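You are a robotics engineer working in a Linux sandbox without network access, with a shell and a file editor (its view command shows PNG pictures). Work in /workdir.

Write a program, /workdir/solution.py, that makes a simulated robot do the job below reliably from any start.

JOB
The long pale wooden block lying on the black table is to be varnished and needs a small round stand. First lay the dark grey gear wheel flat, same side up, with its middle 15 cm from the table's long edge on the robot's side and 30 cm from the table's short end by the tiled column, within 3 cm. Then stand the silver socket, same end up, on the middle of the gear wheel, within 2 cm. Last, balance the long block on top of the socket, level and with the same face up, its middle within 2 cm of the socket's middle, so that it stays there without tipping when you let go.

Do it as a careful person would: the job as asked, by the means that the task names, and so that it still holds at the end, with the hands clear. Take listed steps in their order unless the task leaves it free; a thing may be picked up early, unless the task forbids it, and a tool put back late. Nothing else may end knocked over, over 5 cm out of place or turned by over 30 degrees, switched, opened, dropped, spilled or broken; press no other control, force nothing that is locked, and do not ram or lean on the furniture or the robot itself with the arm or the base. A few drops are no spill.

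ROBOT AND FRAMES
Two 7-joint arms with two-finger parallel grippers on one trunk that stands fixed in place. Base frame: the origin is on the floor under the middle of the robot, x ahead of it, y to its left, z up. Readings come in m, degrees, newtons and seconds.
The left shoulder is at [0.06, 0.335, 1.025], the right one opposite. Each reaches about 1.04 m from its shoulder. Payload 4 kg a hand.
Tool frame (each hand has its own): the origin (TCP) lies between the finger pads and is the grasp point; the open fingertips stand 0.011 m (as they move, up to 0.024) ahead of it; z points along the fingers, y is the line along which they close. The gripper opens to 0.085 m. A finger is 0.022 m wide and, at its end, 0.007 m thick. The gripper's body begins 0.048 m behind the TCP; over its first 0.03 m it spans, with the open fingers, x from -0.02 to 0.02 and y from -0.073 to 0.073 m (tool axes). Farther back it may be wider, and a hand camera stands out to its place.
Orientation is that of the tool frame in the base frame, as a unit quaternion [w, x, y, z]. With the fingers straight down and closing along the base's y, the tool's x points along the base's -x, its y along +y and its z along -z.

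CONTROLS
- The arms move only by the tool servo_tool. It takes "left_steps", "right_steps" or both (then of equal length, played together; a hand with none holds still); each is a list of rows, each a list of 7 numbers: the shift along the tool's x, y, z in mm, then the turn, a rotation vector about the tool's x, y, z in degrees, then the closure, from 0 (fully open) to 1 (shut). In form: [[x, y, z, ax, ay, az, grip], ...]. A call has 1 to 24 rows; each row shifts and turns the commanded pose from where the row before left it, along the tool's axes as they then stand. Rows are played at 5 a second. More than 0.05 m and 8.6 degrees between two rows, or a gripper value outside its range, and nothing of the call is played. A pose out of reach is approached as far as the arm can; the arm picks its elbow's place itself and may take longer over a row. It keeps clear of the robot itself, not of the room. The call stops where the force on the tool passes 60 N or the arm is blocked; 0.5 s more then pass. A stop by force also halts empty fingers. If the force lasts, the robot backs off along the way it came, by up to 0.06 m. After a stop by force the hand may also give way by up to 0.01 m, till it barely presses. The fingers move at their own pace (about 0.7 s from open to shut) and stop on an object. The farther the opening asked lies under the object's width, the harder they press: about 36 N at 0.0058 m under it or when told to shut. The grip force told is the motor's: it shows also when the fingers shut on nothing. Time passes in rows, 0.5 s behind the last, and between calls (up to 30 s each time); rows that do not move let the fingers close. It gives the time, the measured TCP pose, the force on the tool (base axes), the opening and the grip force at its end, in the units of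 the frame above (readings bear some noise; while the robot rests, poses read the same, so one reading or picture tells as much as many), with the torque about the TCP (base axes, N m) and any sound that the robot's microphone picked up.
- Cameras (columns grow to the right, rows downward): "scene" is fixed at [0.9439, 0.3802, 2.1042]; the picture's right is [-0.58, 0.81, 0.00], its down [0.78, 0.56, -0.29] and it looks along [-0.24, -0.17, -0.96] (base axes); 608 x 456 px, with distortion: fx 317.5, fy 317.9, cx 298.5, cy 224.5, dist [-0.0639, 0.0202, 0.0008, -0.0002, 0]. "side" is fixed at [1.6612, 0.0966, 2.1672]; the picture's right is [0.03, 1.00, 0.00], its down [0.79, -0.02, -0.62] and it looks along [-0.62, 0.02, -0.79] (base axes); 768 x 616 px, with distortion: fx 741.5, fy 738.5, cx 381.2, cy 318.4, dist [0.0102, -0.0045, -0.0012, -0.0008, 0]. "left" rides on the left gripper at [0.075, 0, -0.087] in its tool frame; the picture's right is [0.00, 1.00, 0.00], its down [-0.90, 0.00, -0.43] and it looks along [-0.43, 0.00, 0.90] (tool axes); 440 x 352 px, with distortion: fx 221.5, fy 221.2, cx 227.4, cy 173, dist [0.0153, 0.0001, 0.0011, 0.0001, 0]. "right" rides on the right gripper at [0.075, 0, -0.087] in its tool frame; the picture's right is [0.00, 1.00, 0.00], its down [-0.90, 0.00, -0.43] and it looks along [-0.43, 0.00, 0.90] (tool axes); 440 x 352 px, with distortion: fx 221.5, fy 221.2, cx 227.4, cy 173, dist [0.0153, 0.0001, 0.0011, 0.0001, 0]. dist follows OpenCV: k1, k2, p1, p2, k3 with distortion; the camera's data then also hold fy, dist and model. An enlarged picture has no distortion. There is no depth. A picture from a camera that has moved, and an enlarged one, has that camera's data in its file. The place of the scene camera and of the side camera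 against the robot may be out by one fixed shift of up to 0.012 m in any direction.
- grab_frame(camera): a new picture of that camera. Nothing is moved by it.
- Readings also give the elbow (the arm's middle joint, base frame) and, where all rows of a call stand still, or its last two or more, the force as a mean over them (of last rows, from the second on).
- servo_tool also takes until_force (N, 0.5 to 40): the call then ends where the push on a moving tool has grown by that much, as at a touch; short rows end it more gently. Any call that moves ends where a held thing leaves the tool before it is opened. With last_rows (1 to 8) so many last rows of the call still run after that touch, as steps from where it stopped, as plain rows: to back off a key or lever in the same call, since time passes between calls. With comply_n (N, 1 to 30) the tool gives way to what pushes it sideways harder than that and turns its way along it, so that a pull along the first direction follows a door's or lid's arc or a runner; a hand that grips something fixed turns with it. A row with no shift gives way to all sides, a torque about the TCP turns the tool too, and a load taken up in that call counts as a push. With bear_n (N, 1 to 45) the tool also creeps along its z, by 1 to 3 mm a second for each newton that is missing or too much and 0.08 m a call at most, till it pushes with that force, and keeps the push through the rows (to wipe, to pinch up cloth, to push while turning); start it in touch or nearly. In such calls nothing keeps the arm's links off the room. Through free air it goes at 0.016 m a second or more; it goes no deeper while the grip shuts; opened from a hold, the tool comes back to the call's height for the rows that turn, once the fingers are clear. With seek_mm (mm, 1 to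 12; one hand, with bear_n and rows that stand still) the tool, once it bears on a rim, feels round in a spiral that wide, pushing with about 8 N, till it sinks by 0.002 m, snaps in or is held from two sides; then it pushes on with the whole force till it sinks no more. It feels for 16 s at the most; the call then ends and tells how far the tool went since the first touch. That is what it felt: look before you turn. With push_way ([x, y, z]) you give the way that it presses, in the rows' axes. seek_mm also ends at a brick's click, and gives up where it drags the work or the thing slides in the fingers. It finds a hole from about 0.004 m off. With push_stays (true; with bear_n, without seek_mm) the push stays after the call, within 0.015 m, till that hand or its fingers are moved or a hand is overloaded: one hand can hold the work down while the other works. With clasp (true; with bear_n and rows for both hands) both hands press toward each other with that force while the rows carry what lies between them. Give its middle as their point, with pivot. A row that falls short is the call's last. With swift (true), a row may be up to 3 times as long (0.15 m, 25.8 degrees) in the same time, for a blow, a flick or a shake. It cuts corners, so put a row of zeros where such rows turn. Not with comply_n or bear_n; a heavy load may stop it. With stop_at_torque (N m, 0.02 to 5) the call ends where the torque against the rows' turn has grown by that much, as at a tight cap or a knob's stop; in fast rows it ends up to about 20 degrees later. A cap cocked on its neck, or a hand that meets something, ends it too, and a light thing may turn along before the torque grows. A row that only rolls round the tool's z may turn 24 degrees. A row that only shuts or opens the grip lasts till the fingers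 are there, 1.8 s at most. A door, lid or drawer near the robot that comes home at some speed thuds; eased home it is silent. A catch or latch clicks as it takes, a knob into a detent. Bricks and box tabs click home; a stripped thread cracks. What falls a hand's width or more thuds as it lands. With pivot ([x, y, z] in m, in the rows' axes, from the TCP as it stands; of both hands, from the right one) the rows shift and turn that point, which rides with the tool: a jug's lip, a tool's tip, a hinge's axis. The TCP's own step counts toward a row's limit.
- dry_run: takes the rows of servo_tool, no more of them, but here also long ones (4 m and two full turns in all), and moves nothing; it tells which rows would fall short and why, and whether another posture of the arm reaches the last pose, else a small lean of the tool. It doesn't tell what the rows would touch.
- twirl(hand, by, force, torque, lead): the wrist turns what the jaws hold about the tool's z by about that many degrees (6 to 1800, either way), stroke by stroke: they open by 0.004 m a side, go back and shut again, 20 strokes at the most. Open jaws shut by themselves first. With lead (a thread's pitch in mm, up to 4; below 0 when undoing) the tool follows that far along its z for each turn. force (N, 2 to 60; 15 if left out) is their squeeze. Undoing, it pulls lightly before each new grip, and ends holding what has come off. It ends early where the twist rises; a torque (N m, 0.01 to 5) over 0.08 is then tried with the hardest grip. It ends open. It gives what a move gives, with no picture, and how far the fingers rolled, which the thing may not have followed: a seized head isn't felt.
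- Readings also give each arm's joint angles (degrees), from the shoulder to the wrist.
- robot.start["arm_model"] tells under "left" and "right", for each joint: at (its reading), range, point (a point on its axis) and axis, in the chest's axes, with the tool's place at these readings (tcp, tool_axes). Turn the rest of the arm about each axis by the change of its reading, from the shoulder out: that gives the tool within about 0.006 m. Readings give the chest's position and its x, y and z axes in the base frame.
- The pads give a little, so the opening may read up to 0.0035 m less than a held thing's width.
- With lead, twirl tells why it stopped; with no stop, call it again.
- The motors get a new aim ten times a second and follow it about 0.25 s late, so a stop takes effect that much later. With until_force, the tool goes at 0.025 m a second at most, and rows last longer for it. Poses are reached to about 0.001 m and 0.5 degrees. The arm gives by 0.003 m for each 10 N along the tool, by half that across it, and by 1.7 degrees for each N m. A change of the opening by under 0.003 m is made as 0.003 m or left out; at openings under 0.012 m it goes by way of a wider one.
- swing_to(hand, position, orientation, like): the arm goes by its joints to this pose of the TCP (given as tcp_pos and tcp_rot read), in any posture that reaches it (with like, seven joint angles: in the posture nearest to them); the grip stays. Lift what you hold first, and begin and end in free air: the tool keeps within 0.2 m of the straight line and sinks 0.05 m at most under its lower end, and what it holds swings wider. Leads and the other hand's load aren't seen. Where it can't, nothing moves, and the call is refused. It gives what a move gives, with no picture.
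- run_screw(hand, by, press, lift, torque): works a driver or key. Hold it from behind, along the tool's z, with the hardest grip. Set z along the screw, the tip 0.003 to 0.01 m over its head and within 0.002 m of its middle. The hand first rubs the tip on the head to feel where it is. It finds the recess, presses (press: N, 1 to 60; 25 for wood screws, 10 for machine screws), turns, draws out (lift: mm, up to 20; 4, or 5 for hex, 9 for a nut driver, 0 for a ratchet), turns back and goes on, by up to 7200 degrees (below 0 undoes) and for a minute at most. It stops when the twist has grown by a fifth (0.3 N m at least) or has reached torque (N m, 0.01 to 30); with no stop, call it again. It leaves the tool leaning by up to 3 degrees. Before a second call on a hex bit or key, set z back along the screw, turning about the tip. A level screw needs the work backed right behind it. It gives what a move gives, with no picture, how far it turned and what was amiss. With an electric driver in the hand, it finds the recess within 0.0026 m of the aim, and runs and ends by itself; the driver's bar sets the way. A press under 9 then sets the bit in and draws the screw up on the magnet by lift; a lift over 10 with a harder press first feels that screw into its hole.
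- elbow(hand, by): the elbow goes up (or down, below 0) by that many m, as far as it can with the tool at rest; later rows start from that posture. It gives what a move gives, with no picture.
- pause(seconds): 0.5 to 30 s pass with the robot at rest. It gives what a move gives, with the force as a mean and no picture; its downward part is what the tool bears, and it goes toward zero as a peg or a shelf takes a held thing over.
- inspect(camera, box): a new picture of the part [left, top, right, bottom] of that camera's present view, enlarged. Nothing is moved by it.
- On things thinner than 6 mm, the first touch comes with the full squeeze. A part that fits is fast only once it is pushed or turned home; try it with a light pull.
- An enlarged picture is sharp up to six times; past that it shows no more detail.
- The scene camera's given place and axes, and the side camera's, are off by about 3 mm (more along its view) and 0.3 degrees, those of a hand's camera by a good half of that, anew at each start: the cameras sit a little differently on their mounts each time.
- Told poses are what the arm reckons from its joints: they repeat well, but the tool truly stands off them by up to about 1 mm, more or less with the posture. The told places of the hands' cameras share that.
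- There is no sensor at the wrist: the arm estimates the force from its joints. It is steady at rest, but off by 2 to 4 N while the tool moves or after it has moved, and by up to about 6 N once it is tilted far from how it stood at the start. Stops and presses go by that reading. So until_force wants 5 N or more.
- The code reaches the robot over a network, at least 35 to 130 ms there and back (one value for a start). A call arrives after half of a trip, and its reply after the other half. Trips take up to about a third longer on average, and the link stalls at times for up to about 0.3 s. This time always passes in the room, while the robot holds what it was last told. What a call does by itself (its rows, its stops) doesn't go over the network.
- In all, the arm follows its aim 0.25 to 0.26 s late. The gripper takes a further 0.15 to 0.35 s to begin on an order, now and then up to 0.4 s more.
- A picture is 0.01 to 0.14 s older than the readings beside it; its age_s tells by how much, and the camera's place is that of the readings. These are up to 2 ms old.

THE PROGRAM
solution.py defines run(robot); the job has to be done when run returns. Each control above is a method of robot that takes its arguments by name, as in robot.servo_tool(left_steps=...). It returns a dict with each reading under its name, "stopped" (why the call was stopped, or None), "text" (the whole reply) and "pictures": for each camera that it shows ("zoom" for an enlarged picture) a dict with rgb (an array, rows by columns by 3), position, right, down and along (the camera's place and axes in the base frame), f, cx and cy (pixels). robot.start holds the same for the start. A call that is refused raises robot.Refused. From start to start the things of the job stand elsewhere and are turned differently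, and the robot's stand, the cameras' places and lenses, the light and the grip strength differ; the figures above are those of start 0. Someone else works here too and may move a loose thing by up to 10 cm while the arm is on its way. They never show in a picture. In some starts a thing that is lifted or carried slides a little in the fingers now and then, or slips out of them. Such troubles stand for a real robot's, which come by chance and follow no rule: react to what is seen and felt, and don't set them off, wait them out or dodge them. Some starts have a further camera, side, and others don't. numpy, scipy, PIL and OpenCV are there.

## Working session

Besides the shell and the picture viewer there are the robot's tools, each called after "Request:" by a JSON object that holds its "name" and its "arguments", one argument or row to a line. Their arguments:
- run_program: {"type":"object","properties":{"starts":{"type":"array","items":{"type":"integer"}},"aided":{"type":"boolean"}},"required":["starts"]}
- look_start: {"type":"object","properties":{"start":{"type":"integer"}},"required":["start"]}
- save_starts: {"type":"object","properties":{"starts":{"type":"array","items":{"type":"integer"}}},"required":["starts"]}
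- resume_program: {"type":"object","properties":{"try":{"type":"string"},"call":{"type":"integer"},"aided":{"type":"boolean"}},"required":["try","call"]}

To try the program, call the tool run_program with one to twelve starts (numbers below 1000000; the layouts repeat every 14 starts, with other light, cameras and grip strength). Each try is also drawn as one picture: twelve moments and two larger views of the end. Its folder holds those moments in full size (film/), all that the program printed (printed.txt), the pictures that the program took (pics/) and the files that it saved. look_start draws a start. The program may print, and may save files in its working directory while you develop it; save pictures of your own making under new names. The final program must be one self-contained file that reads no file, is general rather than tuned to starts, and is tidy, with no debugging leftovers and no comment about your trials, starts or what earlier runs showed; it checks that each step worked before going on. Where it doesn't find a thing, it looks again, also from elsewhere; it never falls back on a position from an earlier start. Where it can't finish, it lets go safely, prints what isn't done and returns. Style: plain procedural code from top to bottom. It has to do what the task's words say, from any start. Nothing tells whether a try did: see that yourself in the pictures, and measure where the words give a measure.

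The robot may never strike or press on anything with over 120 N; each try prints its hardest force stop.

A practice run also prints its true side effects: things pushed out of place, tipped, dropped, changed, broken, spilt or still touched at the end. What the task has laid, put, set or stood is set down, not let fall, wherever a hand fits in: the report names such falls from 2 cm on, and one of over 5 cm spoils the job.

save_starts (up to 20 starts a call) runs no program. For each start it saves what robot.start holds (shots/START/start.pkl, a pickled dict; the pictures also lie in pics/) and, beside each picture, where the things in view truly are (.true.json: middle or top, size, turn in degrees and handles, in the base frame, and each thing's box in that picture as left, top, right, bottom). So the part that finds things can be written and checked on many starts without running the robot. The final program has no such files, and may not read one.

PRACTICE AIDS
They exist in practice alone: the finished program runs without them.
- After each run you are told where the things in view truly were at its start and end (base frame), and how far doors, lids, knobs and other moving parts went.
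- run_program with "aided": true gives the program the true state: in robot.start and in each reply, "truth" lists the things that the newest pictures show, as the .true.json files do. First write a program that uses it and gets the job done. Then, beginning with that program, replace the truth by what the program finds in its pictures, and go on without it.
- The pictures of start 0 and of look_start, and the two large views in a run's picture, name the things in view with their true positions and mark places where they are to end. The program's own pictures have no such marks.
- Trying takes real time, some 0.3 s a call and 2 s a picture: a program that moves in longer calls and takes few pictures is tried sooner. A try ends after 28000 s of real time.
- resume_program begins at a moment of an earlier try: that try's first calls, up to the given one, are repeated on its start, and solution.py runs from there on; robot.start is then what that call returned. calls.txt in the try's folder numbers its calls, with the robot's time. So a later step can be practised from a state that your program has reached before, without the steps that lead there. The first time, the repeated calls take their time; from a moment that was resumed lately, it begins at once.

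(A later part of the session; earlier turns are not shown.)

```bash
cd /workdir && cat dev/part1.py
```

```text
"""Lays the gear wheel at its place, stands the socket on it and balances the long block on top.

A thing is a dict with its name, its middle (pos) and its axes (rot) in the base frame.
A tool pose is [x, y, z, heading, tilt]: the fingers always close along a level line, and with a
positive tilt they point ahead along the heading, with the hand's camera on top.
"""
from itertools import product

import cv2
import numpy as np
from scipy.ndimage import map_coordinates
from scipy.spatial.transform import Rotation

X, Y, Z = np.eye(3)
TABLE_Z, TABLE_DEPTH, TABLE_LENGTH = 0.80, 0.525, 1.19
FREE_LENGTH = 0.86  # of the table, from the column up to the headlamp
SIZE = {"gear": np.array([0.079, 0.079, 0.026]), "socket": np.array([0.039, 0.039, 0.038]),
        "block": np.array([0.250, 0.060, 0.050]), "sander": np.array([0.112, 0.068, 0.035])}
ON_ITS_SIDE, ON_ITS_HEAD = np.array([[0.0, 0, 1], [0, 1, 0], [-1, 0, 0]]), np.diag([1.0, -1, -1])

STEPS = {"gear": "the gear wheel laid at its place", "socket": "the socket stood on the gear wheel",
         "block": "the long block balanced on the socket"}
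GEAR_SPOT = (0.15, 0.30)
SUPPORT = {"socket": "gear", "block": "socket"}
FOOT_IN_STACK = {"gear": 0.0, "socket": 0.026, "block": 0.064}
TOLERANCE = {"gear": 0.018, "socket": 0.010, "block": 0.010}


# ---------------------------------------------------------------- geometry

def turn(degrees, axis=Z):
    return Rotation.from_rotvec(np.radians(degrees) * axis).as_matrix()


def heading_of(way):
    return np.degrees(np.arctan2(way[1], way[0]))


def apart(a, b):
    """The level distance between two points."""
    return np.hypot(a[0] - b[0], a[1] - b[1])


def is_upright(thing):
    return thing["rot"][2, 2] > np.cos(np.radians(8))


def is_standing(thing):
    return thing["rot"][2, 2] > 0.7


def is_lying(thing):
    return abs(thing["rot"][2, 2]) <= 0.7


def inside_table(table, points):
    """How far points lie inside the free part of the table."""
    x, y, _ = np.moveaxis((points - table["corner"]) @ table["rot"], -1, 0)
    return np.minimum(np.minimum(x, TABLE_DEPTH - x), np.minimum(y, FREE_LENGTH - y))


def on_table(table, x, y):
    """The point x from the long edge on the robot's side and y from the end by the column."""
    return table["corner"] + table["rot"] @ [x, y, 0]


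# ---------------------------------------------------------------- pictures

def project(pic, points):
    """Pixel positions of base-frame points; points behind the camera land far outside."""
    rays = points - pic["position"]
    depth = rays @ pic["along"]
    x = np.clip(rays @ pic["right"] / np.maximum(depth, 0.01), -2, 2)
    y = np.clip(rays @ pic["down"] / np.maximum(depth, 0.01), -2, 2)
    if pic.get("dist") is not None:
        k1, k2, p1, p2, k3 = pic["dist"]
        r2 = np.minimum(x * x + y * y, 2)
        gain = 1 + r2 * (k1 + r2 * (k2 + r2 * k3))
        x, y = (x * gain + 2 * p1 * x * y + p2 * (r2 + 2 * x * x),
                y * gain + p1 * (r2 + 2 * y * y) + 2 * p2 * x * y)
    pixels = np.stack([pic["f"] * x + pic["cx"], pic.get("fy", pic["f"]) * y + pic["cy"]], -1)
    return np.where((depth > 0.01)[..., None], pixels, -1e4)


def in_picture(pic, pixels):
    height, width = pic["rgb"].shape[:2]
    return ((pixels > 2) & (pixels < [width - 3, height - 3])).all(-1)


def pixel_size(pic, point):
    return max((point - pic["position"]) @ pic["along"], 0.03) / pic["f"]


def shades(pic, blur):
    """The picture on a logarithmic scale, so that dark and bright edges weigh alike."""
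    return np.log(cv2.GaussianBlur(pic["rgb"].astype(np.float32), (0, 0), blur) + 12)


def plane_view(pic, origin, rot, xs, ys):
    """The picture laid onto a grid along the first two axes of rot, and the cells that it covers."""
    grid = origin + xs[:, None, None] * rot[:, 0] + ys[None, :, None] * rot[:, 1]
    pixels = project(pic, grid).astype(np.float32)
    seen = in_picture(pic, pixels)
    blur = max(0.5, 0.5 * (xs[1] - xs[0]) / pixel_size(pic, grid[seen].mean(0) if seen.any() else origin))
    return cv2.remap(shades(pic, blur), pixels[..., 0], pixels[..., 1], cv2.INTER_LINEAR), seen


def edge_field(view, seen):
    """Edge directions as doubled angles, clear edges counting about 1 and grain about 0."""
    grey = cv2.GaussianBlur(view.mean(-1), (0, 0), 0.6)
    slope = cv2.Sobel(grey, cv2.CV_32F, 1, 0) + 1j * cv2.Sobel(grey, cv2.CV_32F, 0, 1)
    seen = cv2.erode(seen.astype(np.uint8), np.ones((5, 5), np.uint8)) > 0
    grain = np.median(np.abs(slope[seen])) if seen.any() else 1.0
    return (slope ** 2 / (np.abs(slope) ** 2 + (2 * grain + 0.01) ** 2) * seen).astype(np.complex64)


def peak(positions, scores):
    """The middle of the highest hump."""
    near = np.abs(positions - positions[np.argmax(scores)]) < 3.5 * (positions[1] - positions[0])
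    weights = (np.maximum(scores - 0.6 * scores.max(), 0) + 1e-12) * near
    return float(positions @ weights / weights.sum())


# ---------------------------------------------------------------- finding the table

def step_across(view, seen, axis):
    """How much darker and how much less blue the view gets along an axis, over four cells."""
    change = np.roll(view, 2, axis) - np.roll(view, -2, axis)
    valid = np.roll(seen, 2, axis) & np.roll(seen, -2, axis)
    np.moveaxis(valid, axis, 0)[[0, 1, -2, -1]] = False
    return change.mean(-1) * valid, (change[..., 2] - change[..., 1]) * valid, valid


def rough_table(pic):
    """Where a dark rectangle of the table's size lies best on the edges in a wide picture."""
    cell = 0.006
    xs, ys = np.arange(-0.35, 0.90, cell), np.arange(-1.0, 1.4, cell)
    deep, long = round(TABLE_DEPTH / cell), round(TABLE_LENGTH / cell)
    origin = np.array([0.5, 0.0, TABLE_Z])
    best_score, best = -np.inf, None
    for yaw in range(-25, 26):
        view, seen = plane_view(pic, origin, turn(yaw), xs, ys)
        inward = step_across(view, seen, 0)[0]
        darker, bluer, _ = step_across(view, seen, 1)
        sides = np.cumsum(np.clip(inward, -0.4, 0.4)[:-deep] + np.clip(-inward, -0.1, 0.3)[deep:], 1)
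        ends = np.cumsum(np.clip(darker + 3 * bluer, -0.4, 0.4)[:, :-long] + np.clip(-darker, -0.1, 0.3)[:, long:], 0)
        clutter = np.cumsum(np.cumsum(np.minimum(np.hypot(inward, darker), 0.5), 0), 1)
        clutter = clutter[deep - 4:-4] - clutter[4:4 - deep]
        score = (sides[:, long:] - sides[:, :-long] + 1.5 * (ends[deep:] - ends[:-deep])
                 - 0.02 * (clutter[:, deep:deep - long] - clutter[:, 4:4 - long]))
        i, j = np.unravel_index(np.argmax(score), score.shape)
        if score[i, j] > best_score:
            best_score, best = score[i, j], dict(corner=origin + turn(yaw) @ [xs[i], ys[j], 0], rot=turn(yaw))
    return best


def fit_table(pic, table, cell, length, yaws):
    """Measures the long edge on the robot's side and the end by the column near a known place."""
    across = np.arange(-0.045, 0.045, cell)
    trials = []
    for yaw in yaws:
        view, seen = plane_view(pic, table["corner"], turn(yaw) @ table["rot"], across, np.arange(0, length, cell))
        rows = np.clip(step_across(view, seen, 0)[0], -0.6, 0.6).mean(1)
        trials.append((rows.max(), yaw, peak(across, rows)))
    contrast, yaw, x = max(trials)
    rot = turn(yaw) @ table["rot"]
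    view, seen = plane_view(pic, table["corner"], rot, x + np.arange(0.004, 0.45 * length, cell), across)
    darker, bluer, valid = step_across(view, seen, 1)
    columns = np.clip(darker + 3 * bluer, -0.5, 0.5).sum(0) / np.maximum(valid.sum(0), 0.3 * len(valid))
    if min(contrast, columns.max()) < 0.08:
        return None
    return dict(corner=table["corner"] + rot @ [x, peak(across, columns), 0], rot=rot)


# ---------------------------------------------------------------- finding the things

def circle(radius, z, count):
    """Rows of a point on a circle and the direction of the circle there."""
    a = np.linspace(0, 2 * np.pi, count, endpoint=False)
    return np.c_[radius * np.cos(a), radius * np.sin(a), np.full(count, z), -np.sin(a), np.cos(a), 0 * a]


def line(start, end, count):
    way = (end - start) / np.linalg.norm(end - start)
    return np.c_[start + np.outer((np.arange(count) + 0.5) / count, end - start), np.tile(way, (count, 1))]


def gear_edges():
    a = np.arange(49) * np.pi / 24
    radius = np.where(np.arange(49) % 2, 0.035, 0.0395)
    teeth = np.c_[radius * np.cos(a), radius * np.sin(a), np.full(49, 0.0052)]
    return (np.vstack([line(p, q, 2) for p, q in zip(teeth, teeth[1:])]),
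            np.vstack([circle(0.0108, 0.013, 16), circle(0.0194, 0.0127, 16)]))


def socket_edges(socket, eye):
    mouth = circle(0.0146, 0.019, 40)
    if not is_lying(socket):
        return (circle(0.019, 0.0188, 40), mouth) if is_standing(socket) else (circle(0.019, -0.0188, 40), mouth[:0])
    outline = []
    for sign in (1, -1):
        rim = circle(0.0190, sign * 0.0183, 36)
        outline.append(rim if sign * eye[2] > 0.019 else rim[rim[:, :2] @ eye[:2] > 0])
        a = np.arctan2(eye[1], eye[0]) + sign * np.arccos(0.0194 / max(np.hypot(*eye[:2]), 0.02))
        x, y = 0.0194 * np.cos(a), 0.0194 * np.sin(a)
        outline.append(line(np.array([x, y, -0.017]), np.array([x, y, 0.017]), 16))
    return np.vstack(outline), mouth if eye[2] > 0.3 * np.linalg.norm(eye) else mouth[:0]


def block_edges(eye):
    """The outline of the chamfered block, running round it always the same way."""
    signs = np.array([[x, y, z] for x in (1, -1) for y in (1, -1) for z in (1, -1)])
    corners = np.vstack([signs * (SIZE["block"] / 2 - 0.003 * (1 - axis)) for axis in (X, Y, Z)])
    rays = corners - eye
    flat = rays[:, :2] / np.maximum(-rays[:, 2:], 0.002)
    hull = corners[cv2.convexHull(flat.astype(np.float32), returnPoints=False)[:, 0]]
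    sides = [line(p, q, int(np.linalg.norm(q - p) / 0.003))
             for p, q in zip(hull, np.roll(hull, -1, 0)) if np.linalg.norm(q - p) > 0.01]
    edges = np.vstack(sides)
    return edges[np.abs(edges[:, 3]) > 0.7], edges[np.abs(edges[:, 3]) <= 0.7]


def finger_edges():
    """The outlines of the bright flanks of the open fingers, in the tool's axes."""
    sides = []
    for y in (-0.0468, 0.0468):
        corners = np.array([[0.011, y + half, z] for half, z in
                            ((0.0028, -0.026), (0.0028, 0.0086), (-0.0028, 0.0086), (-0.0028, -0.026))])
        sides += [line(p, q, 12)[2:-2] for p, q in zip(corners, np.roll(corners, -1, 0))]
    return np.vstack(sides[::2]), np.vstack(sides[1::2])


def edges_of(thing, eye):
    """Points on the edges that show from the eye, their directions, and which of them are details.

    The details are the gear's hub, the socket's mouth and the ends of the block and of the fingers.
    """
    eye = (eye - thing["pos"]) @ thing["rot"]
    if thing["name"] == "gear":
        outline, details = gear_edges()
    elif thing["name"] == "socket":
        outline, details = socket_edges(thing, eye)
    elif thing["name"] == "block":
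        outline, details = block_edges(eye)
    else:
        outline, details = finger_edges()
    edges = np.vstack([outline, details])
    return (thing["pos"] + edges[:, :3] @ thing["rot"].T, edges[:, 3:] @ thing["rot"].T,
            np.arange(len(edges)) >= len(outline))


def fit(pic, thing, shifts, turns, reach):
    """Moves a thing along the given shifts and about the given axes till its edges lie on the picture's.

    The result tells what share of its outline and of its details the picture bears out.
    """
    thing = dict(thing)
    size = pixel_size(pic, thing["pos"])
    blur = max(0.8, 0.0003 / size)
    logs = shades(pic, blur)
    wooden, bright = thing["name"] == "block", thing["name"] in ("block", "fingers")
    grey = logs.mean(-1) + (2 * (logs[..., 0] - logs[..., 2]) if wooden else 0)
    for span in np.maximum(reach / size * np.array([1, 1, 0.7, 0.5, 0.3, 0.2, 0.1]), 2 * blur):
        points, ways, detail = edges_of(thing, pic["position"])
        shown = in_picture(pic, project(pic, points))
        if shown.sum() < 20:
            return dict(thing, outline=0.0, details=0.0, score=0.0)
        points, ways, detail = points[shown], ways[shown], detail[shown]
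        pixels = project(pic, points)
        along = project(pic, points + 1e-4 * ways) - pixels
        along /= np.maximum(np.linalg.norm(along, axis=1, keepdims=True), 1e-9)
        normal = along[:, ::-1] * [1, -1]
        offsets = np.arange(-span, span + 0.01, 0.25 * blur)
        probe = pixels[:, None] + offsets[:, None] * normal[:, None]
        across, lengthwise = [map_coordinates(grey, (probe - blur / 2 * way[:, None]).T[::-1], order=1, mode="nearest").T
                              - map_coordinates(grey, (probe + blur / 2 * way[:, None]).T[::-1], order=1, mode="nearest").T
                              for way in (normal, along)]
        strength = np.maximum((-across if bright else np.abs(across)) - np.abs(lengthwise), 0)
        best = np.argmax(strength * np.exp(-0.7 * (offsets / span) ** 2), 1)
        miss, height = offsets[best], strength[np.arange(len(best)), best]
        weight = height ** 2 / (height ** 2 + (0.06 if bright else 0.015) ** 2)
        motions = list(shifts) + [np.cross(way, points - thing["pos"]) / 0.03 for way in turns]
        jacobian = np.stack([((project(pic, points + 1e-5 * m) - pixels) * normal).sum(1) / 1e-5 for m in motions], 1)
        step = np.zeros(len(motions))
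        for _ in range(4):
            trust = weight / (1 + ((miss - jacobian @ step) / (0.35 * span)) ** 2)
            step = np.linalg.solve(jacobian.T @ (trust[:, None] * jacobian) + 0.02 / size ** 2 * np.eye(len(step)),
                                   jacobian.T @ (trust * miss))
        thing["pos"] = thing["pos"] + step[:len(shifts)] @ np.reshape(shifts, (-1, 3))
        spin = step[len(shifts):] @ np.reshape(turns, (-1, 3)) / 0.03
        thing["rot"] = Rotation.from_rotvec(spin).as_matrix() @ thing["rot"]
    borne = weight * (np.abs(miss - jacobian @ step) < max(0.6 * span, (0.002 if wooden else 0.0007) / size))
    return dict(thing, outline=borne[~detail].sum() / max((~detail).sum(), 20),
                details=borne[detail].sum() / max(detail.sum(), 10), score=borne.mean())


def slide(pic, guesses, reach):
    """Slides guesses of a round thing over the level about their place; returns the four best places."""
    cell, middle, eye = 0.001, guesses[0]["pos"], pic["position"]
    count, rim = int(reach / cell), 45
    axis = np.arange(-count - rim, count + rim + 1) * cell
    side = 2 * count + 1
    fields, totals = {}, np.zeros((len(guesses), side, side), np.float32)
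    for guess, total in zip(guesses, totals):
        points, ways, _ = edges_of(guess, eye)
        top = round(points[:, 2].max(), 3)
        levels = np.round(top + 0.007 * np.round((points[:, 2] - top) / 0.007), 3)
        rays = points - eye
        cells = np.round((eye + rays * ((levels - eye[2]) / rays[:, 2])[:, None] - middle)[:, :2] / cell)
        flat = ways - rays * (ways[:, 2] / rays[:, 2])[:, None]
        wanted = -np.exp(2j * np.arctan2(flat[:, 0], flat[:, 1])) / len(points)
        for level, (i, j), way in zip(levels, np.clip(cells, -rim, rim).astype(int) + rim, wanted.astype(np.complex64)):
            if level not in fields:
                field = edge_field(*plane_view(pic, np.r_[middle[:2], level], np.eye(3), axis, axis))
                fields[level] = field.real.copy(), field.imag.copy()
            total += way.real * fields[level][0][i:i + side, j:j + side]
            total += way.imag * fields[level][1][i:i + side, j:j + side]
    best, found = totals.max(0), []
    for _ in range(4):
        i, j = np.unravel_index(np.argmax(best), best.shape)
        found.append(dict(guesses[np.argmax(totals[:, i, j])], match=best[i, j],
                          pos=middle + [(i - count) * cell, (j - count) * cell, 0]))
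        cv2.circle(best, (int(j), int(i)), 12, -1, -1)
    return found


def wood_colour(pic, table, middle, rot, axis, other):
    """A square grid, with how wooden and how much brighter than the table each cell is, leaving out another thing."""
    view, seen = plane_view(pic, middle, rot, axis, axis)
    grid = middle + axis[:, None, None] * rot[:, 0] + axis[None, :, None] * rot[:, 1]
    inside = inside_table(table, grid)
    if (seen & (inside > 0)).sum() < 100:
        return grid, np.zeros(seen.shape), np.zeros(seen.shape)
    view = view - np.median(view[seen & (inside > 0)], 0)
    wood = np.clip((view[..., 0] - view[..., 2] - 0.05) / 0.12, 0, 1) * seen * (inside > -0.12)
    if other is not None:
        wood *= (np.abs((grid - other["pos"]) @ other["rot"])[..., :2] > SIZE[other["name"]][:2] / 2 + 0.01).any(-1)
    return grid, wood, view[..., 0]


def warm_patch(pic, table, name, middle, reach, other=None):
    """The place where a box of a thing's size covers the most wood colour."""
    cell = 0.005
    grid, wood, brighter = wood_colour(pic, table, middle, np.eye(3), np.arange(-reach - 0.15, reach + 0.15, cell), other)
    warm, inside = wood * (brighter > 0.1), inside_table(table, grid)
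    stencil = np.stack(np.meshgrid(*[np.arange(-30, 31) * cell] * 2, indexing="ij"), -1)
    best = dict(match=-np.inf)
    for yaw in range(0, 180, 4):
        beyond = (np.abs(stencil @ turn(yaw)[:2, :2]) - SIZE[name][:2] / 2).max(-1)
        box, band = beyond < 0, (beyond > 0) & (beyond < 0.02)
        score = cv2.filter2D(warm.astype(np.float32), -1, box / box.sum() - 0.3 * band / band.sum(),
                             borderType=cv2.BORDER_CONSTANT) * (inside > -0.03)
        i, j = np.unravel_index(np.argmax(score), score.shape)
        if score[i, j] > best["match"]:
            best = dict(name=name, pos=grid[i, j], rot=turn(yaw), match=score[i, j])
    return best


def glints_lengthwise(pic, socket):
    """Whether bright and dark streaks run along a lying socket's axis, as they do on a polished cylinder."""
    way, axis = socket["rot"][:, 2], np.arange(-0.013, 0.0131, 0.001)
    across = np.cross(pic["position"] - socket["pos"], way)
    across /= np.linalg.norm(across)
    view = plane_view(pic, socket["pos"] + 0.017 * np.cross(way, across), np.c_[way, across], axis, axis)[0].mean(-1)
    lengthwise, crosswise = [np.median(np.abs(np.diff(view, axis=k))) for k in (0, 1)]
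    return crosswise > 1.5 * lengthwise and np.ptp(np.percentile(view, [5, 95])) > 0.45


def looks_like_socket(pic, thing, gear):
    """Where the gear may be, a black bore tells its hub from the socket.

    A lying socket glints without colour, and of its two ends only the closed one is smooth.
    """
    axis = np.arange(-0.032, 0.0321, 0.002)
    view = plane_view(pic, thing["pos"] + (0.0 if is_lying(thing) else 0.019) * Z, np.eye(3), axis, axis)[0]
    radius = np.hypot(axis[:, None], axis)
    view = view - np.median(view[radius > 0.028], 0)
    if is_standing(thing) and thing["outline"] + thing["details"] > 1.8:
        return True
    if (gear is None or apart(gear["pos"], thing["pos"]) < 0.05) and np.median(view[radius < 0.007]) < -0.5:
        return False
    if is_lying(thing):
        body = view[radius < 0.017]
        return np.median(body[:, 0] - body[:, 2]) < 0.12 and glints_lengthwise(pic, thing)
    return is_standing(thing) == (np.abs(cv2.Laplacian(view.mean(-1), -1))[radius < 0.013].mean() > 0.04)


def convinces(pic, state, thing):
    if thing["name"] != "socket":
        return thing["outline"] > 0.6 or (thing["name"] == "gear" and thing["match"] > 0.6)
    if is_standing(thing):
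        clear = thing["details"] > 0.3 and thing["outline"] + thing["details"] + 2 * thing["match"] > 2.2
    elif not is_lying(thing):
        clear = thing["outline"] + thing["match"] > 1.4
    else:
        clear = thing["outline"] + thing["match"] > (1.0 if thing["pos"][2] < TABLE_Z + 0.03 else 1.15)
    return clear and looks_like_socket(pic, thing, state["things"].get("gear"))


def settle(pic, guess):
    """Fits a round thing that is nearly in place."""
    return fit(pic, guess, [X, Y], [] if guess["name"] == "socket" and not is_lying(guess) else [Z], 0.002)


def confirm(pic, state, thing, reach):
    """The thing measured anew if the picture shows it within reach of its place, else None."""
    if thing["name"] == "block":
        seen = fit(pic, thing, [X, Y], [Z], reach)
    else:
        seen = settle(pic, slide(pic, [thing], reach)[0])
    return seen if convinces(pic, state, seen) and apart(seen["pos"], thing["pos"]) < reach else None


def find_gear(pic, state, middle, reach):
    place = np.r_[middle[:2], TABLE_Z + SIZE["gear"][2] / 2]
    for guess in slide(pic, [dict(name="gear", pos=place, rot=turn(a)) for a in (0, 3.75, 7.5, 11.25)], reach):
        if guess["match"] > 0.25 and inside_table(state["table"], guess["pos"]) > -0.01:
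            gear = settle(pic, guess)
            if convinces(pic, state, gear):
                return gear
    return None


def turn_mouth(pic, socket, earlier):
    """Decides which end of a lying socket is the open one."""
    both = [socket, dict(socket, rot=turn(180) @ socket["rot"])]
    eye = (pic["position"] - socket["pos"]) / np.linalg.norm(pic["position"] - socket["pos"])
    facing, away = sorted(both, key=lambda thing: -thing["rot"][:, 2] @ eye)
    if facing["rot"][:, 2] @ eye > 0.4:
        return facing if settle(pic, facing)["details"] > 0.5 else away
    return facing if earlier is None else max(both, key=lambda thing: thing["rot"][:, 2] @ earlier["rot"][:, 2])


def find_socket(pic, state, middle, reach):
    """Looks for the socket on the table and on the gear, first standing, then overturned and then lying."""
    gear = state["things"].get("gear")
    levels = [(np.r_[middle[:2], TABLE_Z + 0.019], reach, False)]
    if gear is not None and apart(gear["pos"], middle) < 1.5 * reach:
        levels.append((gear["pos"] + 0.032 * Z, 0.03, True))
    lying = [[turn(a + b) @ ON_ITS_SIDE for b in range(0, 90, 10)] for a in (0, 90)]
    for groups in ([[np.eye(3)]], [[ON_ITS_HEAD]], lying):
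        found = []
        for (place, span, on_gear), rots in product(levels, groups):
            for guess in slide(pic, [dict(name="socket", pos=place, rot=rot) for rot in rots], span):
                over_gear = gear is not None and apart(guess["pos"], gear["pos"]) < 0.042
                if guess["match"] > 0.35 and over_gear == on_gear and inside_table(state["table"], guess["pos"]) > -0.01:
                    found.append(settle(pic, guess))
        found = [socket for socket in found if convinces(pic, state, socket)]
        if found:
            socket = max(found, key=lambda thing: thing["score"] + thing["match"])
            return turn_mouth(pic, socket, state["things"].get("socket")) if is_lying(socket) else socket
    return None


def find_block(pic, state, middle, reach):
    """Looks for the block; from near by it also tells whether it lies on the table, on the stack or aslant."""
    near = pic["position"][2] < TABLE_Z + 0.6
    guesses = [warm_patch(pic, state["table"], "block", np.r_[middle[:2], TABLE_Z + 0.025 + foot], reach)
               for foot in ((0.0, FOOT_IN_STACK["block"], 0.03) if near else (0.0,))]
    if max(guess["match"] for guess in guesses) < 0.6:
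        return None
    block = fit(pic, guesses[0], [X, Y], [Z], 0.015)
    if near:
        block = max((fit(pic, guess, [X, Y, Z], [Z, guess["rot"][:, 1]], 0.02) for guess in guesses),
                    key=lambda thing: thing["outline"] + thing["details"])
        for guess in guesses[:2]:
            if is_upright(block) and abs(block["pos"][2] - 0.005 - guess["pos"][2]) < 0.015:
                level = dict(block, pos=np.r_[block["pos"][:2], guess["pos"][2]], rot=turn(heading_of(block["rot"][:, 0])))
                block = fit(pic, level, [X, Y], [Z], 0.012)
    return block if convinces(pic, state, block) and block["details"] > 0.3 else None


FINDERS = {"gear": find_gear, "socket": find_socket, "block": find_block}
```

```bash
cd /workdir && sed -n 1,450p dev/part2.py
```

```text
# ---------------------------------------------------------------- the arms and what is in their way

SHOULDER = {"left": np.array([0.06, 0.335, 1.025]), "right": np.array([0.06, -0.335, 1.025])}
UPPER_ARM, FOREARM, WRIST_TO_TOOL, REACH = 0.4208, 0.3143, 0.3095, 0.722
CAMERA_PLACE, CAMERA_LOOK = np.array([0.075, 0.0, -0.087]), np.array([-0.43, 0.0, 0.90])
FULLY_OPEN = 0.085
OPENING = {"gear": 0.085, "socket": 0.068, "block": 0.085}
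TIPS_OVER_FOOT = {"gear": 0.004, "socket": 0.005, "block": 0.016}
MASS = {"gear": 0.6, "socket": 0.2, "block": 0.45}
LOAD_LIMIT = 3.42
LEAST_BEND = 8
EASY_POSTURE = np.array([-15, 5, -15, 98, 0, 76, 0])
CARRY_GAP = 0.02
TRAVEL_Z = TABLE_Z + 0.18


def axes(pose):
    (ch, ct), (sh, st) = np.cos(np.radians(pose[3:])), np.sin(np.radians(pose[3:]))
    return np.array([[ct * ch, sh, st * ch], [ct * sh, -ch, st * sh], [st, 0, -ct]])


def shifted(pose, shift):
    return np.r_[pose[:3] + shift, pose[3:]]


def backed_off(pose, distance):
    """The pose drawn back along the fingers, or more steeply upward if they are tilted far."""
    return shifted(pose, -distance * axes(np.r_[pose[:4], min(pose[4], 25)])[:, 2])


def fingertip(width):
    """How far the fingertips stand ahead of the tool point at an opening."""
    return 0.057 * np.sqrt(1 - ((width / 2 - 0.005) / 0.057) ** 2) - 0.032


def wrist_of(pose):
    return pose[:3] - WRIST_TO_TOOL * axes(pose)[:, 2]


def stretch(hand, pose):
    return np.linalg.norm(wrist_of(pose) - SHOULDER[hand])


def least_bend(hand, pose):
    """How far the wrist stays bent wherever the elbow is; once it is straight, it may flip over."""
    length = stretch(hand, pose)
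    fingers = (wrist_of(pose) - SHOULDER[hand]) @ axes(pose)[:, 2] / length
    forearm = (FOREARM ** 2 + length ** 2 - UPPER_ARM ** 2) / (2 * FOREARM * length)
    return np.degrees(np.arccos(np.clip(fingers, -1, 1)) - np.arccos(np.clip(forearm, -1, 1)))


def within_reach(hand, pose):
    """The pose, drawn toward the shoulder if it lies too far out."""
    while stretch(hand, pose) > REACH - 0.01:
        inward = (SHOULDER[hand] - wrist_of(pose)) * [1, 1, 0]
        pose = shifted(pose, 0.005 * inward / np.linalg.norm(inward))
    return pose


def roll_of(hand, pose):
    return pose[3] - heading_of(wrist_of(pose) - SHOULDER[hand])


def elbows_of(hand, pose):
    """The elbow at its highest, and swung to either side as the arm may choose, farther outward behind a tilted hand."""
    length = stretch(hand, pose)
    out = (wrist_of(pose) - SHOULDER[hand]) / length
    up = (Z - out[2] * out) / np.sqrt(1 - out[2] ** 2)
    side = np.array([out[1], -out[0], 0]) / np.sqrt(1 - out[2] ** 2)
    along = min((UPPER_ARM ** 2 - FOREARM ** 2 + length ** 2) / (2 * length), UPPER_ARM)
    outward = 1 if hand == "right" else -1
    farther = max(0.5 * outward * roll_of(hand, pose) * np.sin(np.radians(pose[4])), 0)
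    swing = outward * np.radians([[0], [-42], [42 + farther]])
    return SHOULDER[hand] + along * out + np.sqrt(UPPER_ARM ** 2 - along ** 2) * (np.cos(swing) * up + np.sin(swing) * side)


def shoulder_load(hand, pose, name):
    """The moment of the arm and a held thing about the shoulder, in kg m."""
    levers = [apart(point, SHOULDER[hand]) for point in (elbows_of(hand, pose)[0], wrist_of(pose), pose)]
    return np.dot([1.85, 2.1, 1.02 + MASS[name]], levers)


def arm_balls(hand, pose, width):
    """Middles and radii of balls that stand for the fingers, the hand, its camera and the arm."""
    tip, half = fingertip(width), width / 2
    balls = [(0, 0, -0.07, 0.022), (0, 0, -0.11, 0.042), (0, 0, -0.16, 0.045), (0, 0, -0.21, 0.045),
             (0, 0, -0.26, 0.048), (0.075, 0, -0.1, 0.035)]
    for side in (-1, 1):
        balls += [(0, side * (half + 0.012), -0.055, 0.021), (0, side * 0.05, -0.075, 0.023), (0.06, side * 0.025, -0.165, 0.03)]
        for x in (-0.007, 0.007):
            balls += [(x, side * (half + 0.004), tip - 0.004, 0.0045), (x, side * (half + 0.006), tip - 0.02, 0.006),
                      (x, side * (half + 0.012), tip - 0.04, 0.011)]
    balls, elbows = np.array(balls), elbows_of(hand, pose)
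    links = [elbows + share * (end - elbows) for end in (SHOULDER[hand], wrist_of(pose)) for share in (0, 0.25, 0.5, 0.75)]
    links = np.vstack(links + [wrist_of(pose)])
    return np.vstack([pose[:3] + balls[:, :3] @ axes(pose).T, links]), np.r_[balls[:, 3], np.full(len(links), 0.06)]


def half_height(thing):
    if thing["name"] == "block":
        return np.abs(thing["rot"][2]) @ SIZE["block"] / 2
    return SIZE[thing["name"]][2] / 2


def underside(thing):
    """Points that span what a thing stands on."""
    size = SIZE[thing["name"]]
    if thing["name"] == "block":
        grid = np.array([[x, y, -0.5] for x in np.linspace(-0.5, 0.5, 13) for y in (-0.5, 0, 0.5)])
        return thing["pos"] + (grid * size) @ thing["rot"].T
    return thing["pos"] + np.vstack([circle(size[0] / 2, -size[2] / 2, 12)[:, :3], -size[2] / 2 * Z])


def obstacle(pos, top, margin, rounding=0.0, half=(0, 0), heading=0.0):
    """An upright prism over a rounded rectangle."""
    return dict(pos=pos, top=top, margin=margin, rounding=rounding, half=np.array(half), rot=turn(heading)[:2, :2])


def obstacle_of(thing):
    size, top = SIZE[thing["name"]], thing["pos"][2] + half_height(thing)
    if thing["name"] in ("block", "sander"):
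        return obstacle(thing["pos"], top, 0.003, half=size[:2] / 2, heading=heading_of(thing["rot"][:, 0]))
    return obstacle(thing["pos"], top, 0.002, rounding=0.024 if is_lying(thing) else size[0] / 2)


def level_gap(points, prism):
    beyond = np.abs((points[..., :2] - prism["pos"][:2]) @ prism["rot"]) - prism["half"]
    return np.linalg.norm(np.maximum(beyond, 0), axis=-1) - prism["rounding"]


def rest_pose(state, hand):
    """Where a hand waits: short of the table, clear of the column and out of the other's way."""
    y = 0.40 if hand == "left" else max(-0.335, min(state["table"]["corner"][1] + 0.08, -0.1))
    return np.array([0.06 + np.sqrt(0.34 ** 2 - (y - SHOULDER[hand][1]) ** 2), y, TABLE_Z + 0.26, 0, 0])


def obstacles(state, hand, without=()):
    """The things on the table, the column beyond its one end, the headlamp on its other and the other hand at rest."""
    table = state["table"]
    heading, other = heading_of(table["rot"][:, 0]), rest_pose(state, "left" if hand == "right" else "right")
    return [obstacle_of(thing) for name, thing in state["things"].items() if name not in without] + [
        obstacle(on_table(table, 0.26, -0.34), 3.0, 0.02, half=(0.26, 0.25), heading=heading),
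        obstacle(on_table(table, 0.29, FREE_LENGTH + 0.19), TABLE_Z + 0.25, 0.01, half=(0.27, 0.11), heading=heading - 27),
        obstacle(other[:3] + 0.02 * X, 3.0, 0.0, rounding=0.09)]


def strain(hand, pose, width, prisms):
    """How awkward and cramped a pose is; infinite if it is out of reach or touches something."""
    length, roll = stretch(hand, pose), roll_of(hand, pose)
    if not 0.33 < length < REACH or abs(roll) > 140 or least_bend(hand, pose) < LEAST_BEND:
        return np.inf
    bend = np.degrees(np.arccos((wrist_of(pose) - elbows_of(hand, pose)[0]) @ axes(pose)[:, 2] / FOREARM * 0.999))
    points, radii = arm_balls(hand, pose, width)
    if bend > 108 or (points[:, 2] - radii)[radii > 0.02].min() < TABLE_Z + 0.006:
        return np.inf
    cost = (max(length - 0.66, 0) / 0.03) ** 2 + (roll / 90) ** 2 + (roll * np.sin(np.radians(pose[4])) / 30) ** 2
    cost += (max(30 - least_bend(hand, pose), 0) / 10) ** 2
    for prism in prisms:
        gaps = np.hypot(np.maximum(level_gap(points, prism), 0), np.maximum(points[:, 2] - prism["top"], 0)) - radii
        if gaps.min() < prism["margin"]:
            return np.inf
        cost += 4 * max(1 - (gaps.min() - prism["margin"]) / 0.035, 0) ** 2
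    return cost


# ---------------------------------------------------------------- planning

def goal_of(state, name):
    """Where the middle of a thing's foot is to be."""
    below = state["things"][SUPPORT[name]]["pos"] if name in SUPPORT else on_table(state["table"], *GEAR_SPOT)
    return np.r_[below[:2], TABLE_Z + FOOT_IN_STACK[name]]


def is_done(state, name):
    """Whether a thing and all under it have been measured from near by and found in place."""
    thing = state["things"].get(name)
    if thing is None or not thing.get("measured") or (name in SUPPORT and not is_done(state, SUPPORT[name])):
        return False
    foot, goal = thing["pos"] - half_height(thing) * Z, goal_of(state, name)
    return is_upright(thing) and apart(foot, goal) < TOLERANCE[name] and abs(foot[2] - goal[2]) < 0.012


def held_thing(plan, pose):
    return dict(name=plan["name"], pos=pose[:3] + axes(pose) @ plan["offset"], rot=axes(pose) @ plan["rot"])


def placing_pose(plan, spot, heading, tilt):
    """The pose in which the held thing's foot comes down on a spot."""
    thing = held_thing(plan, np.array([0, 0, 0, heading, tilt]))
    return np.r_[spot + half_height(thing) * Z - thing["pos"], heading, tilt]


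def grasps_of(thing):
    """Ways to take a thing, each with its pose, its opening, how the thing then sits in the hand and a cost."""
    name, width = thing["name"], SIZE[thing["name"]][1]
    if name == "block":
        axis = heading_of(thing["rot"][:, 0])
        ways = [(axis + k, skew) for k in (-180, 0, 180) for skew in (-14, -7, 0, 7, 14)]
    elif not is_lying(thing):
        ways = [(heading, 0) for heading in range(-120, 121, 10)]
    else:
        axis = heading_of(thing["rot"][:, 2])
        ways = [(axis + k, skew) for k in range(-270, 271, 90) for skew in (-24, -12, 0, 12, 24)]
    fits = [(OPENING[name], 0.0, 0.0)] + ([] if name == "gear" else [(width + 0.012, 0.013, 6.0)])
    for tilt in range(-20, 41 if name == "block" else 71, 5):
        cos, sin = np.cos(np.radians(tilt)), np.sin(np.radians(tilt))
        rise = fingertip(width) * cos + 0.011 * abs(sin) + TIPS_OVER_FOOT[name] - SIZE[name][2] / 2
        for heading, skew in ways:
            for opening, higher, cost in fits:
                ahead = turn(heading + skew) @ X * (fingertip(width) - 0.015) * sin
                pose = np.r_[thing["pos"] - ahead + (rise + higher) * Z, heading + skew, tilt]
                yield dict(name=name, grasp=pose, opening=opening, offset=(thing["pos"] - pose[:3]) @ axes(pose),
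                           rot=axes(pose).T @ turn(skew) @ thing["rot"],
                           cost=cost + (skew / 6) ** 2 + (tilt / (25 if tilt > 0 else 12)) ** 2)


def placing_tilts(plan):
    """Tilts at which the held thing may be set down, the best first, with what each costs."""
    tilt, up = plan["grasp"][4], plan["rot"][:, 2]
    upright = round(np.degrees(np.arctan2(up[0], -up[2])))
    lean = (upright - tilt + 180) % 360 - 180
    if abs(up[1]) < 0.5 and abs(lean) < 45:
        return [(tilt + lean, 0.0)]
    quarter_turns = [way for way in (1, -1) if abs(up[1]) < 0.5 and (abs(lean) > 135 or way * lean > 0)]
    return [(tilt + 90 * way, 0.0) for way in quarter_turns] + [(tilt, 60.0)]


def remoteness(spot, start):
    """How far a spot lies from the middle of both arms' reach, and a little how far from the start."""
    return apart(spot, [0.6, 0.0]) + 0.3 * apart(spot, start)


def strain_to_stand_up(state, thing):
    """How awkward it would be to take a thing that is left lying so that a quarter turn stands it up."""
    if not is_lying(thing):
        return 0.0
    grasp = np.r_[thing["pos"] + 0.012 * Z, heading_of(thing["rot"][:, 2]), -20]
    return min(strain(hand, grasp, FULLY_OPEN, obstacles(state, hand, (thing["name"],))) for hand in SHOULDER)


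def best_place(state, plan, spots, tilt, prisms):
    """The easiest pose for setting the held thing down on one of the spots, and its cost."""
    best_cost, best = np.inf, None
    for spot in sorted(spots, key=lambda spot: remoteness(spot, plan["grasp"])):
        around = [prism for prism in prisms if prism["top"] > spot[2] + 0.004]
        for heading in range(-120, 121, 10):
            pose = placing_pose(plan, spot, heading, tilt)
            cost = 15 * remoteness(spot, plan["grasp"]) + ((heading - plan["grasp"][3]) / 90) ** 2
            if cost < best_cost:
                cost += strain(plan["hand"], pose, plan["opening"], around)
            if cost < best_cost:
                cost += 0.3 * strain(plan["hand"], backed_off(pose, 0.05), plan["opening"], around)
                cost += min(strain_to_stand_up(state, held_thing(plan, pose)), 30)
                foot = underside(held_thing(plan, pose))
                free = all(level_gap(foot, prism).min() > 0.008 for prism in around)
                bent = all(least_bend(plan["hand"], on_way) > LEAST_BEND for on_way in np.linspace(plan["grasp"], pose, 6))
                if free and bent and cost < best_cost and inside_table(state["table"], foot).min() > 0.01:
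                    best_cost, best = cost, pose
    return best_cost, best


def spare_spots(state, name):
    """Free spots on the table, away from the stack."""
    stack = on_table(state["table"], *GEAR_SPOT)
    prisms = [obstacle_of(thing) for other, thing in state["things"].items() if other != name]
    room = SIZE[name][1] / 2 + 0.05
    spots = [on_table(state["table"], x, y) for x in np.arange(0.08, 0.45, 0.05) for y in np.arange(0.1, 0.8, 0.06)]
    return [spot for spot in spots if apart(spot, stack) > room + 0.06 and all(level_gap(spot, p) > room for p in prisms)]


def keep_free(state):
    return obstacle(on_table(state["table"], *GEAR_SPOT), TABLE_Z + 0.005, 0.0, rounding=0.08)


def plan_move(state, name, to_goal, without=()):
    """The easiest way to take a thing and bring it to its goal or else to a spare spot, or None."""
    thing = state["things"][name]
    spots = [goal_of(state, name)] if to_goal else spare_spots(state, name)
    foot = thing["pos"][2] - half_height(thing)
    prisms = {hand: obstacles(state, hand, (name,) + without) for hand in SHOULDER}
    options = {}
    for hand in SHOULDER:
        around = [prism for prism in prisms[hand] if prism["top"] > foot + 0.004]
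        for way in grasps_of(thing):
            cost = way["cost"] + strain(hand, way["grasp"], way["opening"], around)
            if cost == np.inf:
                continue
            cost += 0.3 * strain(hand, backed_off(way["grasp"], 0.05), way["opening"], around)
            cost += (max(shoulder_load(hand, way["grasp"], name) - 3.25, 0) / 0.15) ** 2
            cost += 3 * sum(other == hand and is_near(grasp, way["grasp"]) for other, grasp in state["failed"])
            if state["working"] is not None:
                cost += 1.5 if hand != state["working"] else min(np.hypot(*(way["grasp"] - state["pose"][hand])[3:]) / 40, 1.0)
            for tilt, extra in placing_tilts(way):
                key = (hand, way["grasp"][4], tilt, way["opening"])
                if -20 <= tilt <= 70 and cost + extra < options.get(key, dict(cost=np.inf))["cost"]:
                    options[key] = dict(way, hand=hand, tilt=tilt, cost=cost + extra, to_goal=to_goal)
    best = dict(cost=np.inf)
    for plan in sorted(options.values(), key=lambda option: option["cost"]):
        if plan["cost"] < best["cost"]:
            around = prisms[plan["hand"]] + ([] if to_goal else [keep_free(state)])
            cost, place = best_place(state, plan, spots, plan["tilt"], around)
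            if plan["cost"] + cost < best["cost"]:
                best = dict(plan, place=place, cost=plan["cost"] + cost)
    return best if best["cost"] < np.inf else None


def lies_on(state, upper, lower):
    things = state["things"]
    return (upper != lower and upper in things and things[upper]["pos"][2] > things[lower]["pos"][2] + 0.02
            and level_gap(underside(things[lower]), obstacle_of(things[upper])).min() <= 0)


def choose_plan(state, name):
    """The next move toward a step: the step itself, or else setting something aside first."""
    for upper in reversed(list(STEPS)):
        if lies_on(state, upper, name):
            return plan_move(state, upper, False)
    if is_standing(state["things"][name]):
        plan = plan_move(state, name, True)
        if plan is not None:
            return plan
        for other in STEPS:
            if other != name and other in state["things"] and not is_done(state, other):
                if plan_move(state, name, True, (other,)) is not None:
                    return plan_move(state, other, False)
    return plan_move(state, name, False)


def between(start, end, step, climb=np.inf):
    """Poses after start up to end, at most a step, a climb in height and six degrees apart."""
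    count = max(np.linalg.norm(end[:3] - start[:3]) / step, abs(end[2] - start[2]) / climb,
                np.hypot(*(end[3:] - start[3:])) / 6, 1)
    return list(np.linspace(start, end, int(np.ceil(count)) + 1)[1:])


def rise_needed(plan, pose, prisms):
    """How far a pose must rise for the hand and the held thing to pass over all that is near."""
    foot = underside(held_thing(plan, pose))
    points, radii = arm_balls(plan["hand"], pose, SIZE[plan["name"]][1])
    rise = -np.inf
    for prism in prisms:
        overlap = (radii + 0.012) ** 2 - np.maximum(level_gap(points, prism), 0) ** 2
        lows = np.r_[foot[level_gap(foot, prism) < 0.015, 2] - CARRY_GAP, points[overlap > 0, 2] - np.sqrt(overlap[overlap > 0])]
        rise = max(rise, prism["top"] - lows.min(initial=np.inf))
    return rise


def route(state, plan, start, end, load_limit):
    """A way for a held thing that stays low over the table and, where it can, goes round other things.

    Where the shoulder could not lift the thing, it is drawn along the table.
    """
    hand, name = plan["hand"], plan["name"]
    prisms = obstacles(state, hand, (name,))
    best_cost, best = np.inf, None
    for dx, dy in product(np.linspace(-0.18, 0.18, 7), repeat=2):
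        via = shifted((start + end) / 2, [dx, dy, 0])
        via[2:] = start[2:] + (end[2:] - start[2:]) * apart(start, via) / (apart(start, via) + apart(via, end) + 1e-9)
        poses = np.array([start] + between(start, via, 0.02) + between(via, end, 0.02))
        things = [held_thing(plan, pose) for pose in poses]
        heavy = np.array([shoulder_load(hand, pose, name) > load_limit for pose in poses])
        feet = np.array([thing["pos"][2] - half_height(thing) for thing in things])
        low = poses[:, 2] - feet + TABLE_Z + np.where(heavy, 0.003, CARRY_GAP)
        heights = np.maximum(low, poses[:, 2] + [rise_needed(plan, pose, prisms) for pose in poses])
        awkward = np.array([stretch(hand, pose) > REACH + 0.004 or least_bend(hand, pose) < LEAST_BEND for pose in poses])
        at_edge = inside_table(state["table"], np.array([thing["pos"] for thing in things])) < 0.05
        strides = np.linalg.norm(np.gradient(poses[:, :2], axis=0), axis=1) + 0.001
        cost = strides @ (1 + (40 + 1000 * heavy) * (heights - low) + 3 * (heights > low) + 6 * at_edge + 5 * heavy + 100 * awkward)
        if cost < best_cost:
            drawn = heavy & (heights <= low)
            heights = np.maximum(np.minimum(heights, low + 0.12), min(start[2], end[2]))
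            heights[[0, -1]] = np.maximum(heights[[0, -1]], [start[2], end[2]])
            steps = np.abs(np.arange(len(poses))[:, None] - np.arange(len(poses)))
            poses[:, 2] = np.where(drawn, low, (heights - 0.02 * np.maximum(steps - 1, 0)).max(1))
            best_cost, best = cost, poses
    return best


def viewpoint(plan, pose):
    """Where the hand's camera has the whole of a thing in view before it is taken or after it is let go."""
    if plan["name"] == "block":
        return within_reach(plan["hand"], shifted(backed_off(pose, 0.18), 0.02 * axes(pose)[:, 0]))
    return within_reach(plan["hand"], backed_off(pose, 0.10))


def lookout(state, point):
    """A hand and a pose for looking down on a point of the table, or None."""
    best_cost, best = np.inf, None
    for hand in SHOULDER:
        prisms = obstacles(state, hand)
        for heading in range(-60, 61, 20):
            for tilt in range(0, 51, 10):
                rot = axes(np.array([0, 0, 0, heading, tilt]))
                pose = np.r_[point - rot @ (CAMERA_PLACE + 0.34 * CAMERA_LOOK), heading, tilt]
                cost = strain(hand, pose, FULLY_OPEN, prisms) + (heading / 40) ** 2 + ((tilt - 15) / 25) ** 2
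                if cost < best_cost:
                    best_cost, best = cost, (hand, pose)
    return best


# ---------------------------------------------------------------- moving

def tool_frame(state, hand):
    w, x, y, z = state["reading"][hand + "_tcp_rot"]
    return np.array(state["reading"][hand + "_tcp_pos"]), Rotation.from_quat([x, y, z, w]).as_matrix()


def grip_width(state, hand):
    return state["reading"][hand + "_grip_width"]


def note_pose(state, hand, about_heading):
    place, rot = tool_frame(state, hand)
    heading = about_heading + (heading_of(rot[:, 1]) + 90 - about_heading + 180) % 360 - 180
    state["pose"][hand] = np.r_[place, heading, np.degrees(np.arctan2(rot[2, 0], -rot[2, 2]))]


def follow(robot, state, hand, poses, step=0.03, climb=np.inf, **guard):
    """Takes the tool through the poses; returns why it stopped short, or None."""
    path = [state["pose"][hand]]
    for pose in poses:
        path += between(path[-1], pose, step, climb)
    for first in range(1, len(path), 24):
        part, rows = path[first:first + 24], []
        place, rot = tool_frame(state, hand)
        for pose in part:
            shift, spin = pose[:3] - place, Rotation.from_matrix(rot.T @ axes(pose)).as_rotvec(degrees=True)
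            shift *= 0.049 / max(np.linalg.norm(shift), 0.049)
            spin *= 8.4 / max(np.linalg.norm(spin), 8.4)
            rows.append(np.r_[1000 * shift @ rot, spin, 1 - state["opening"][hand] / FULLY_OPEN].tolist())
            place, rot = place + shift, rot @ Rotation.from_rotvec(spin, degrees=True).as_matrix()
        state["reading"] = robot.servo_tool(**{hand + "_steps": rows}, **guard)
        note_pose(state, hand, part[len(part) // 2][3])
        if state["reading"]["stopped"]:
            return state["reading"]["stopped"]
    return "out of reach" if np.linalg.norm(state["pose"][hand][:3] - path[-1][:3]) > 0.01 else None


def set_opening(robot, state, hand, opening):
    state["opening"][hand] = opening
    state["reading"] = robot.servo_tool(**{hand + "_steps": [[0, 0, 0, 0, 0, 0, 1 - opening / FULLY_OPEN]]})
    note_pose(state, hand, state["pose"][hand][3])


def overhead(hand, pose):
    return within_reach(hand, np.r_[pose[:2], max(pose[2], TRAVEL_Z), pose[3], max(pose[4], 0)])
```

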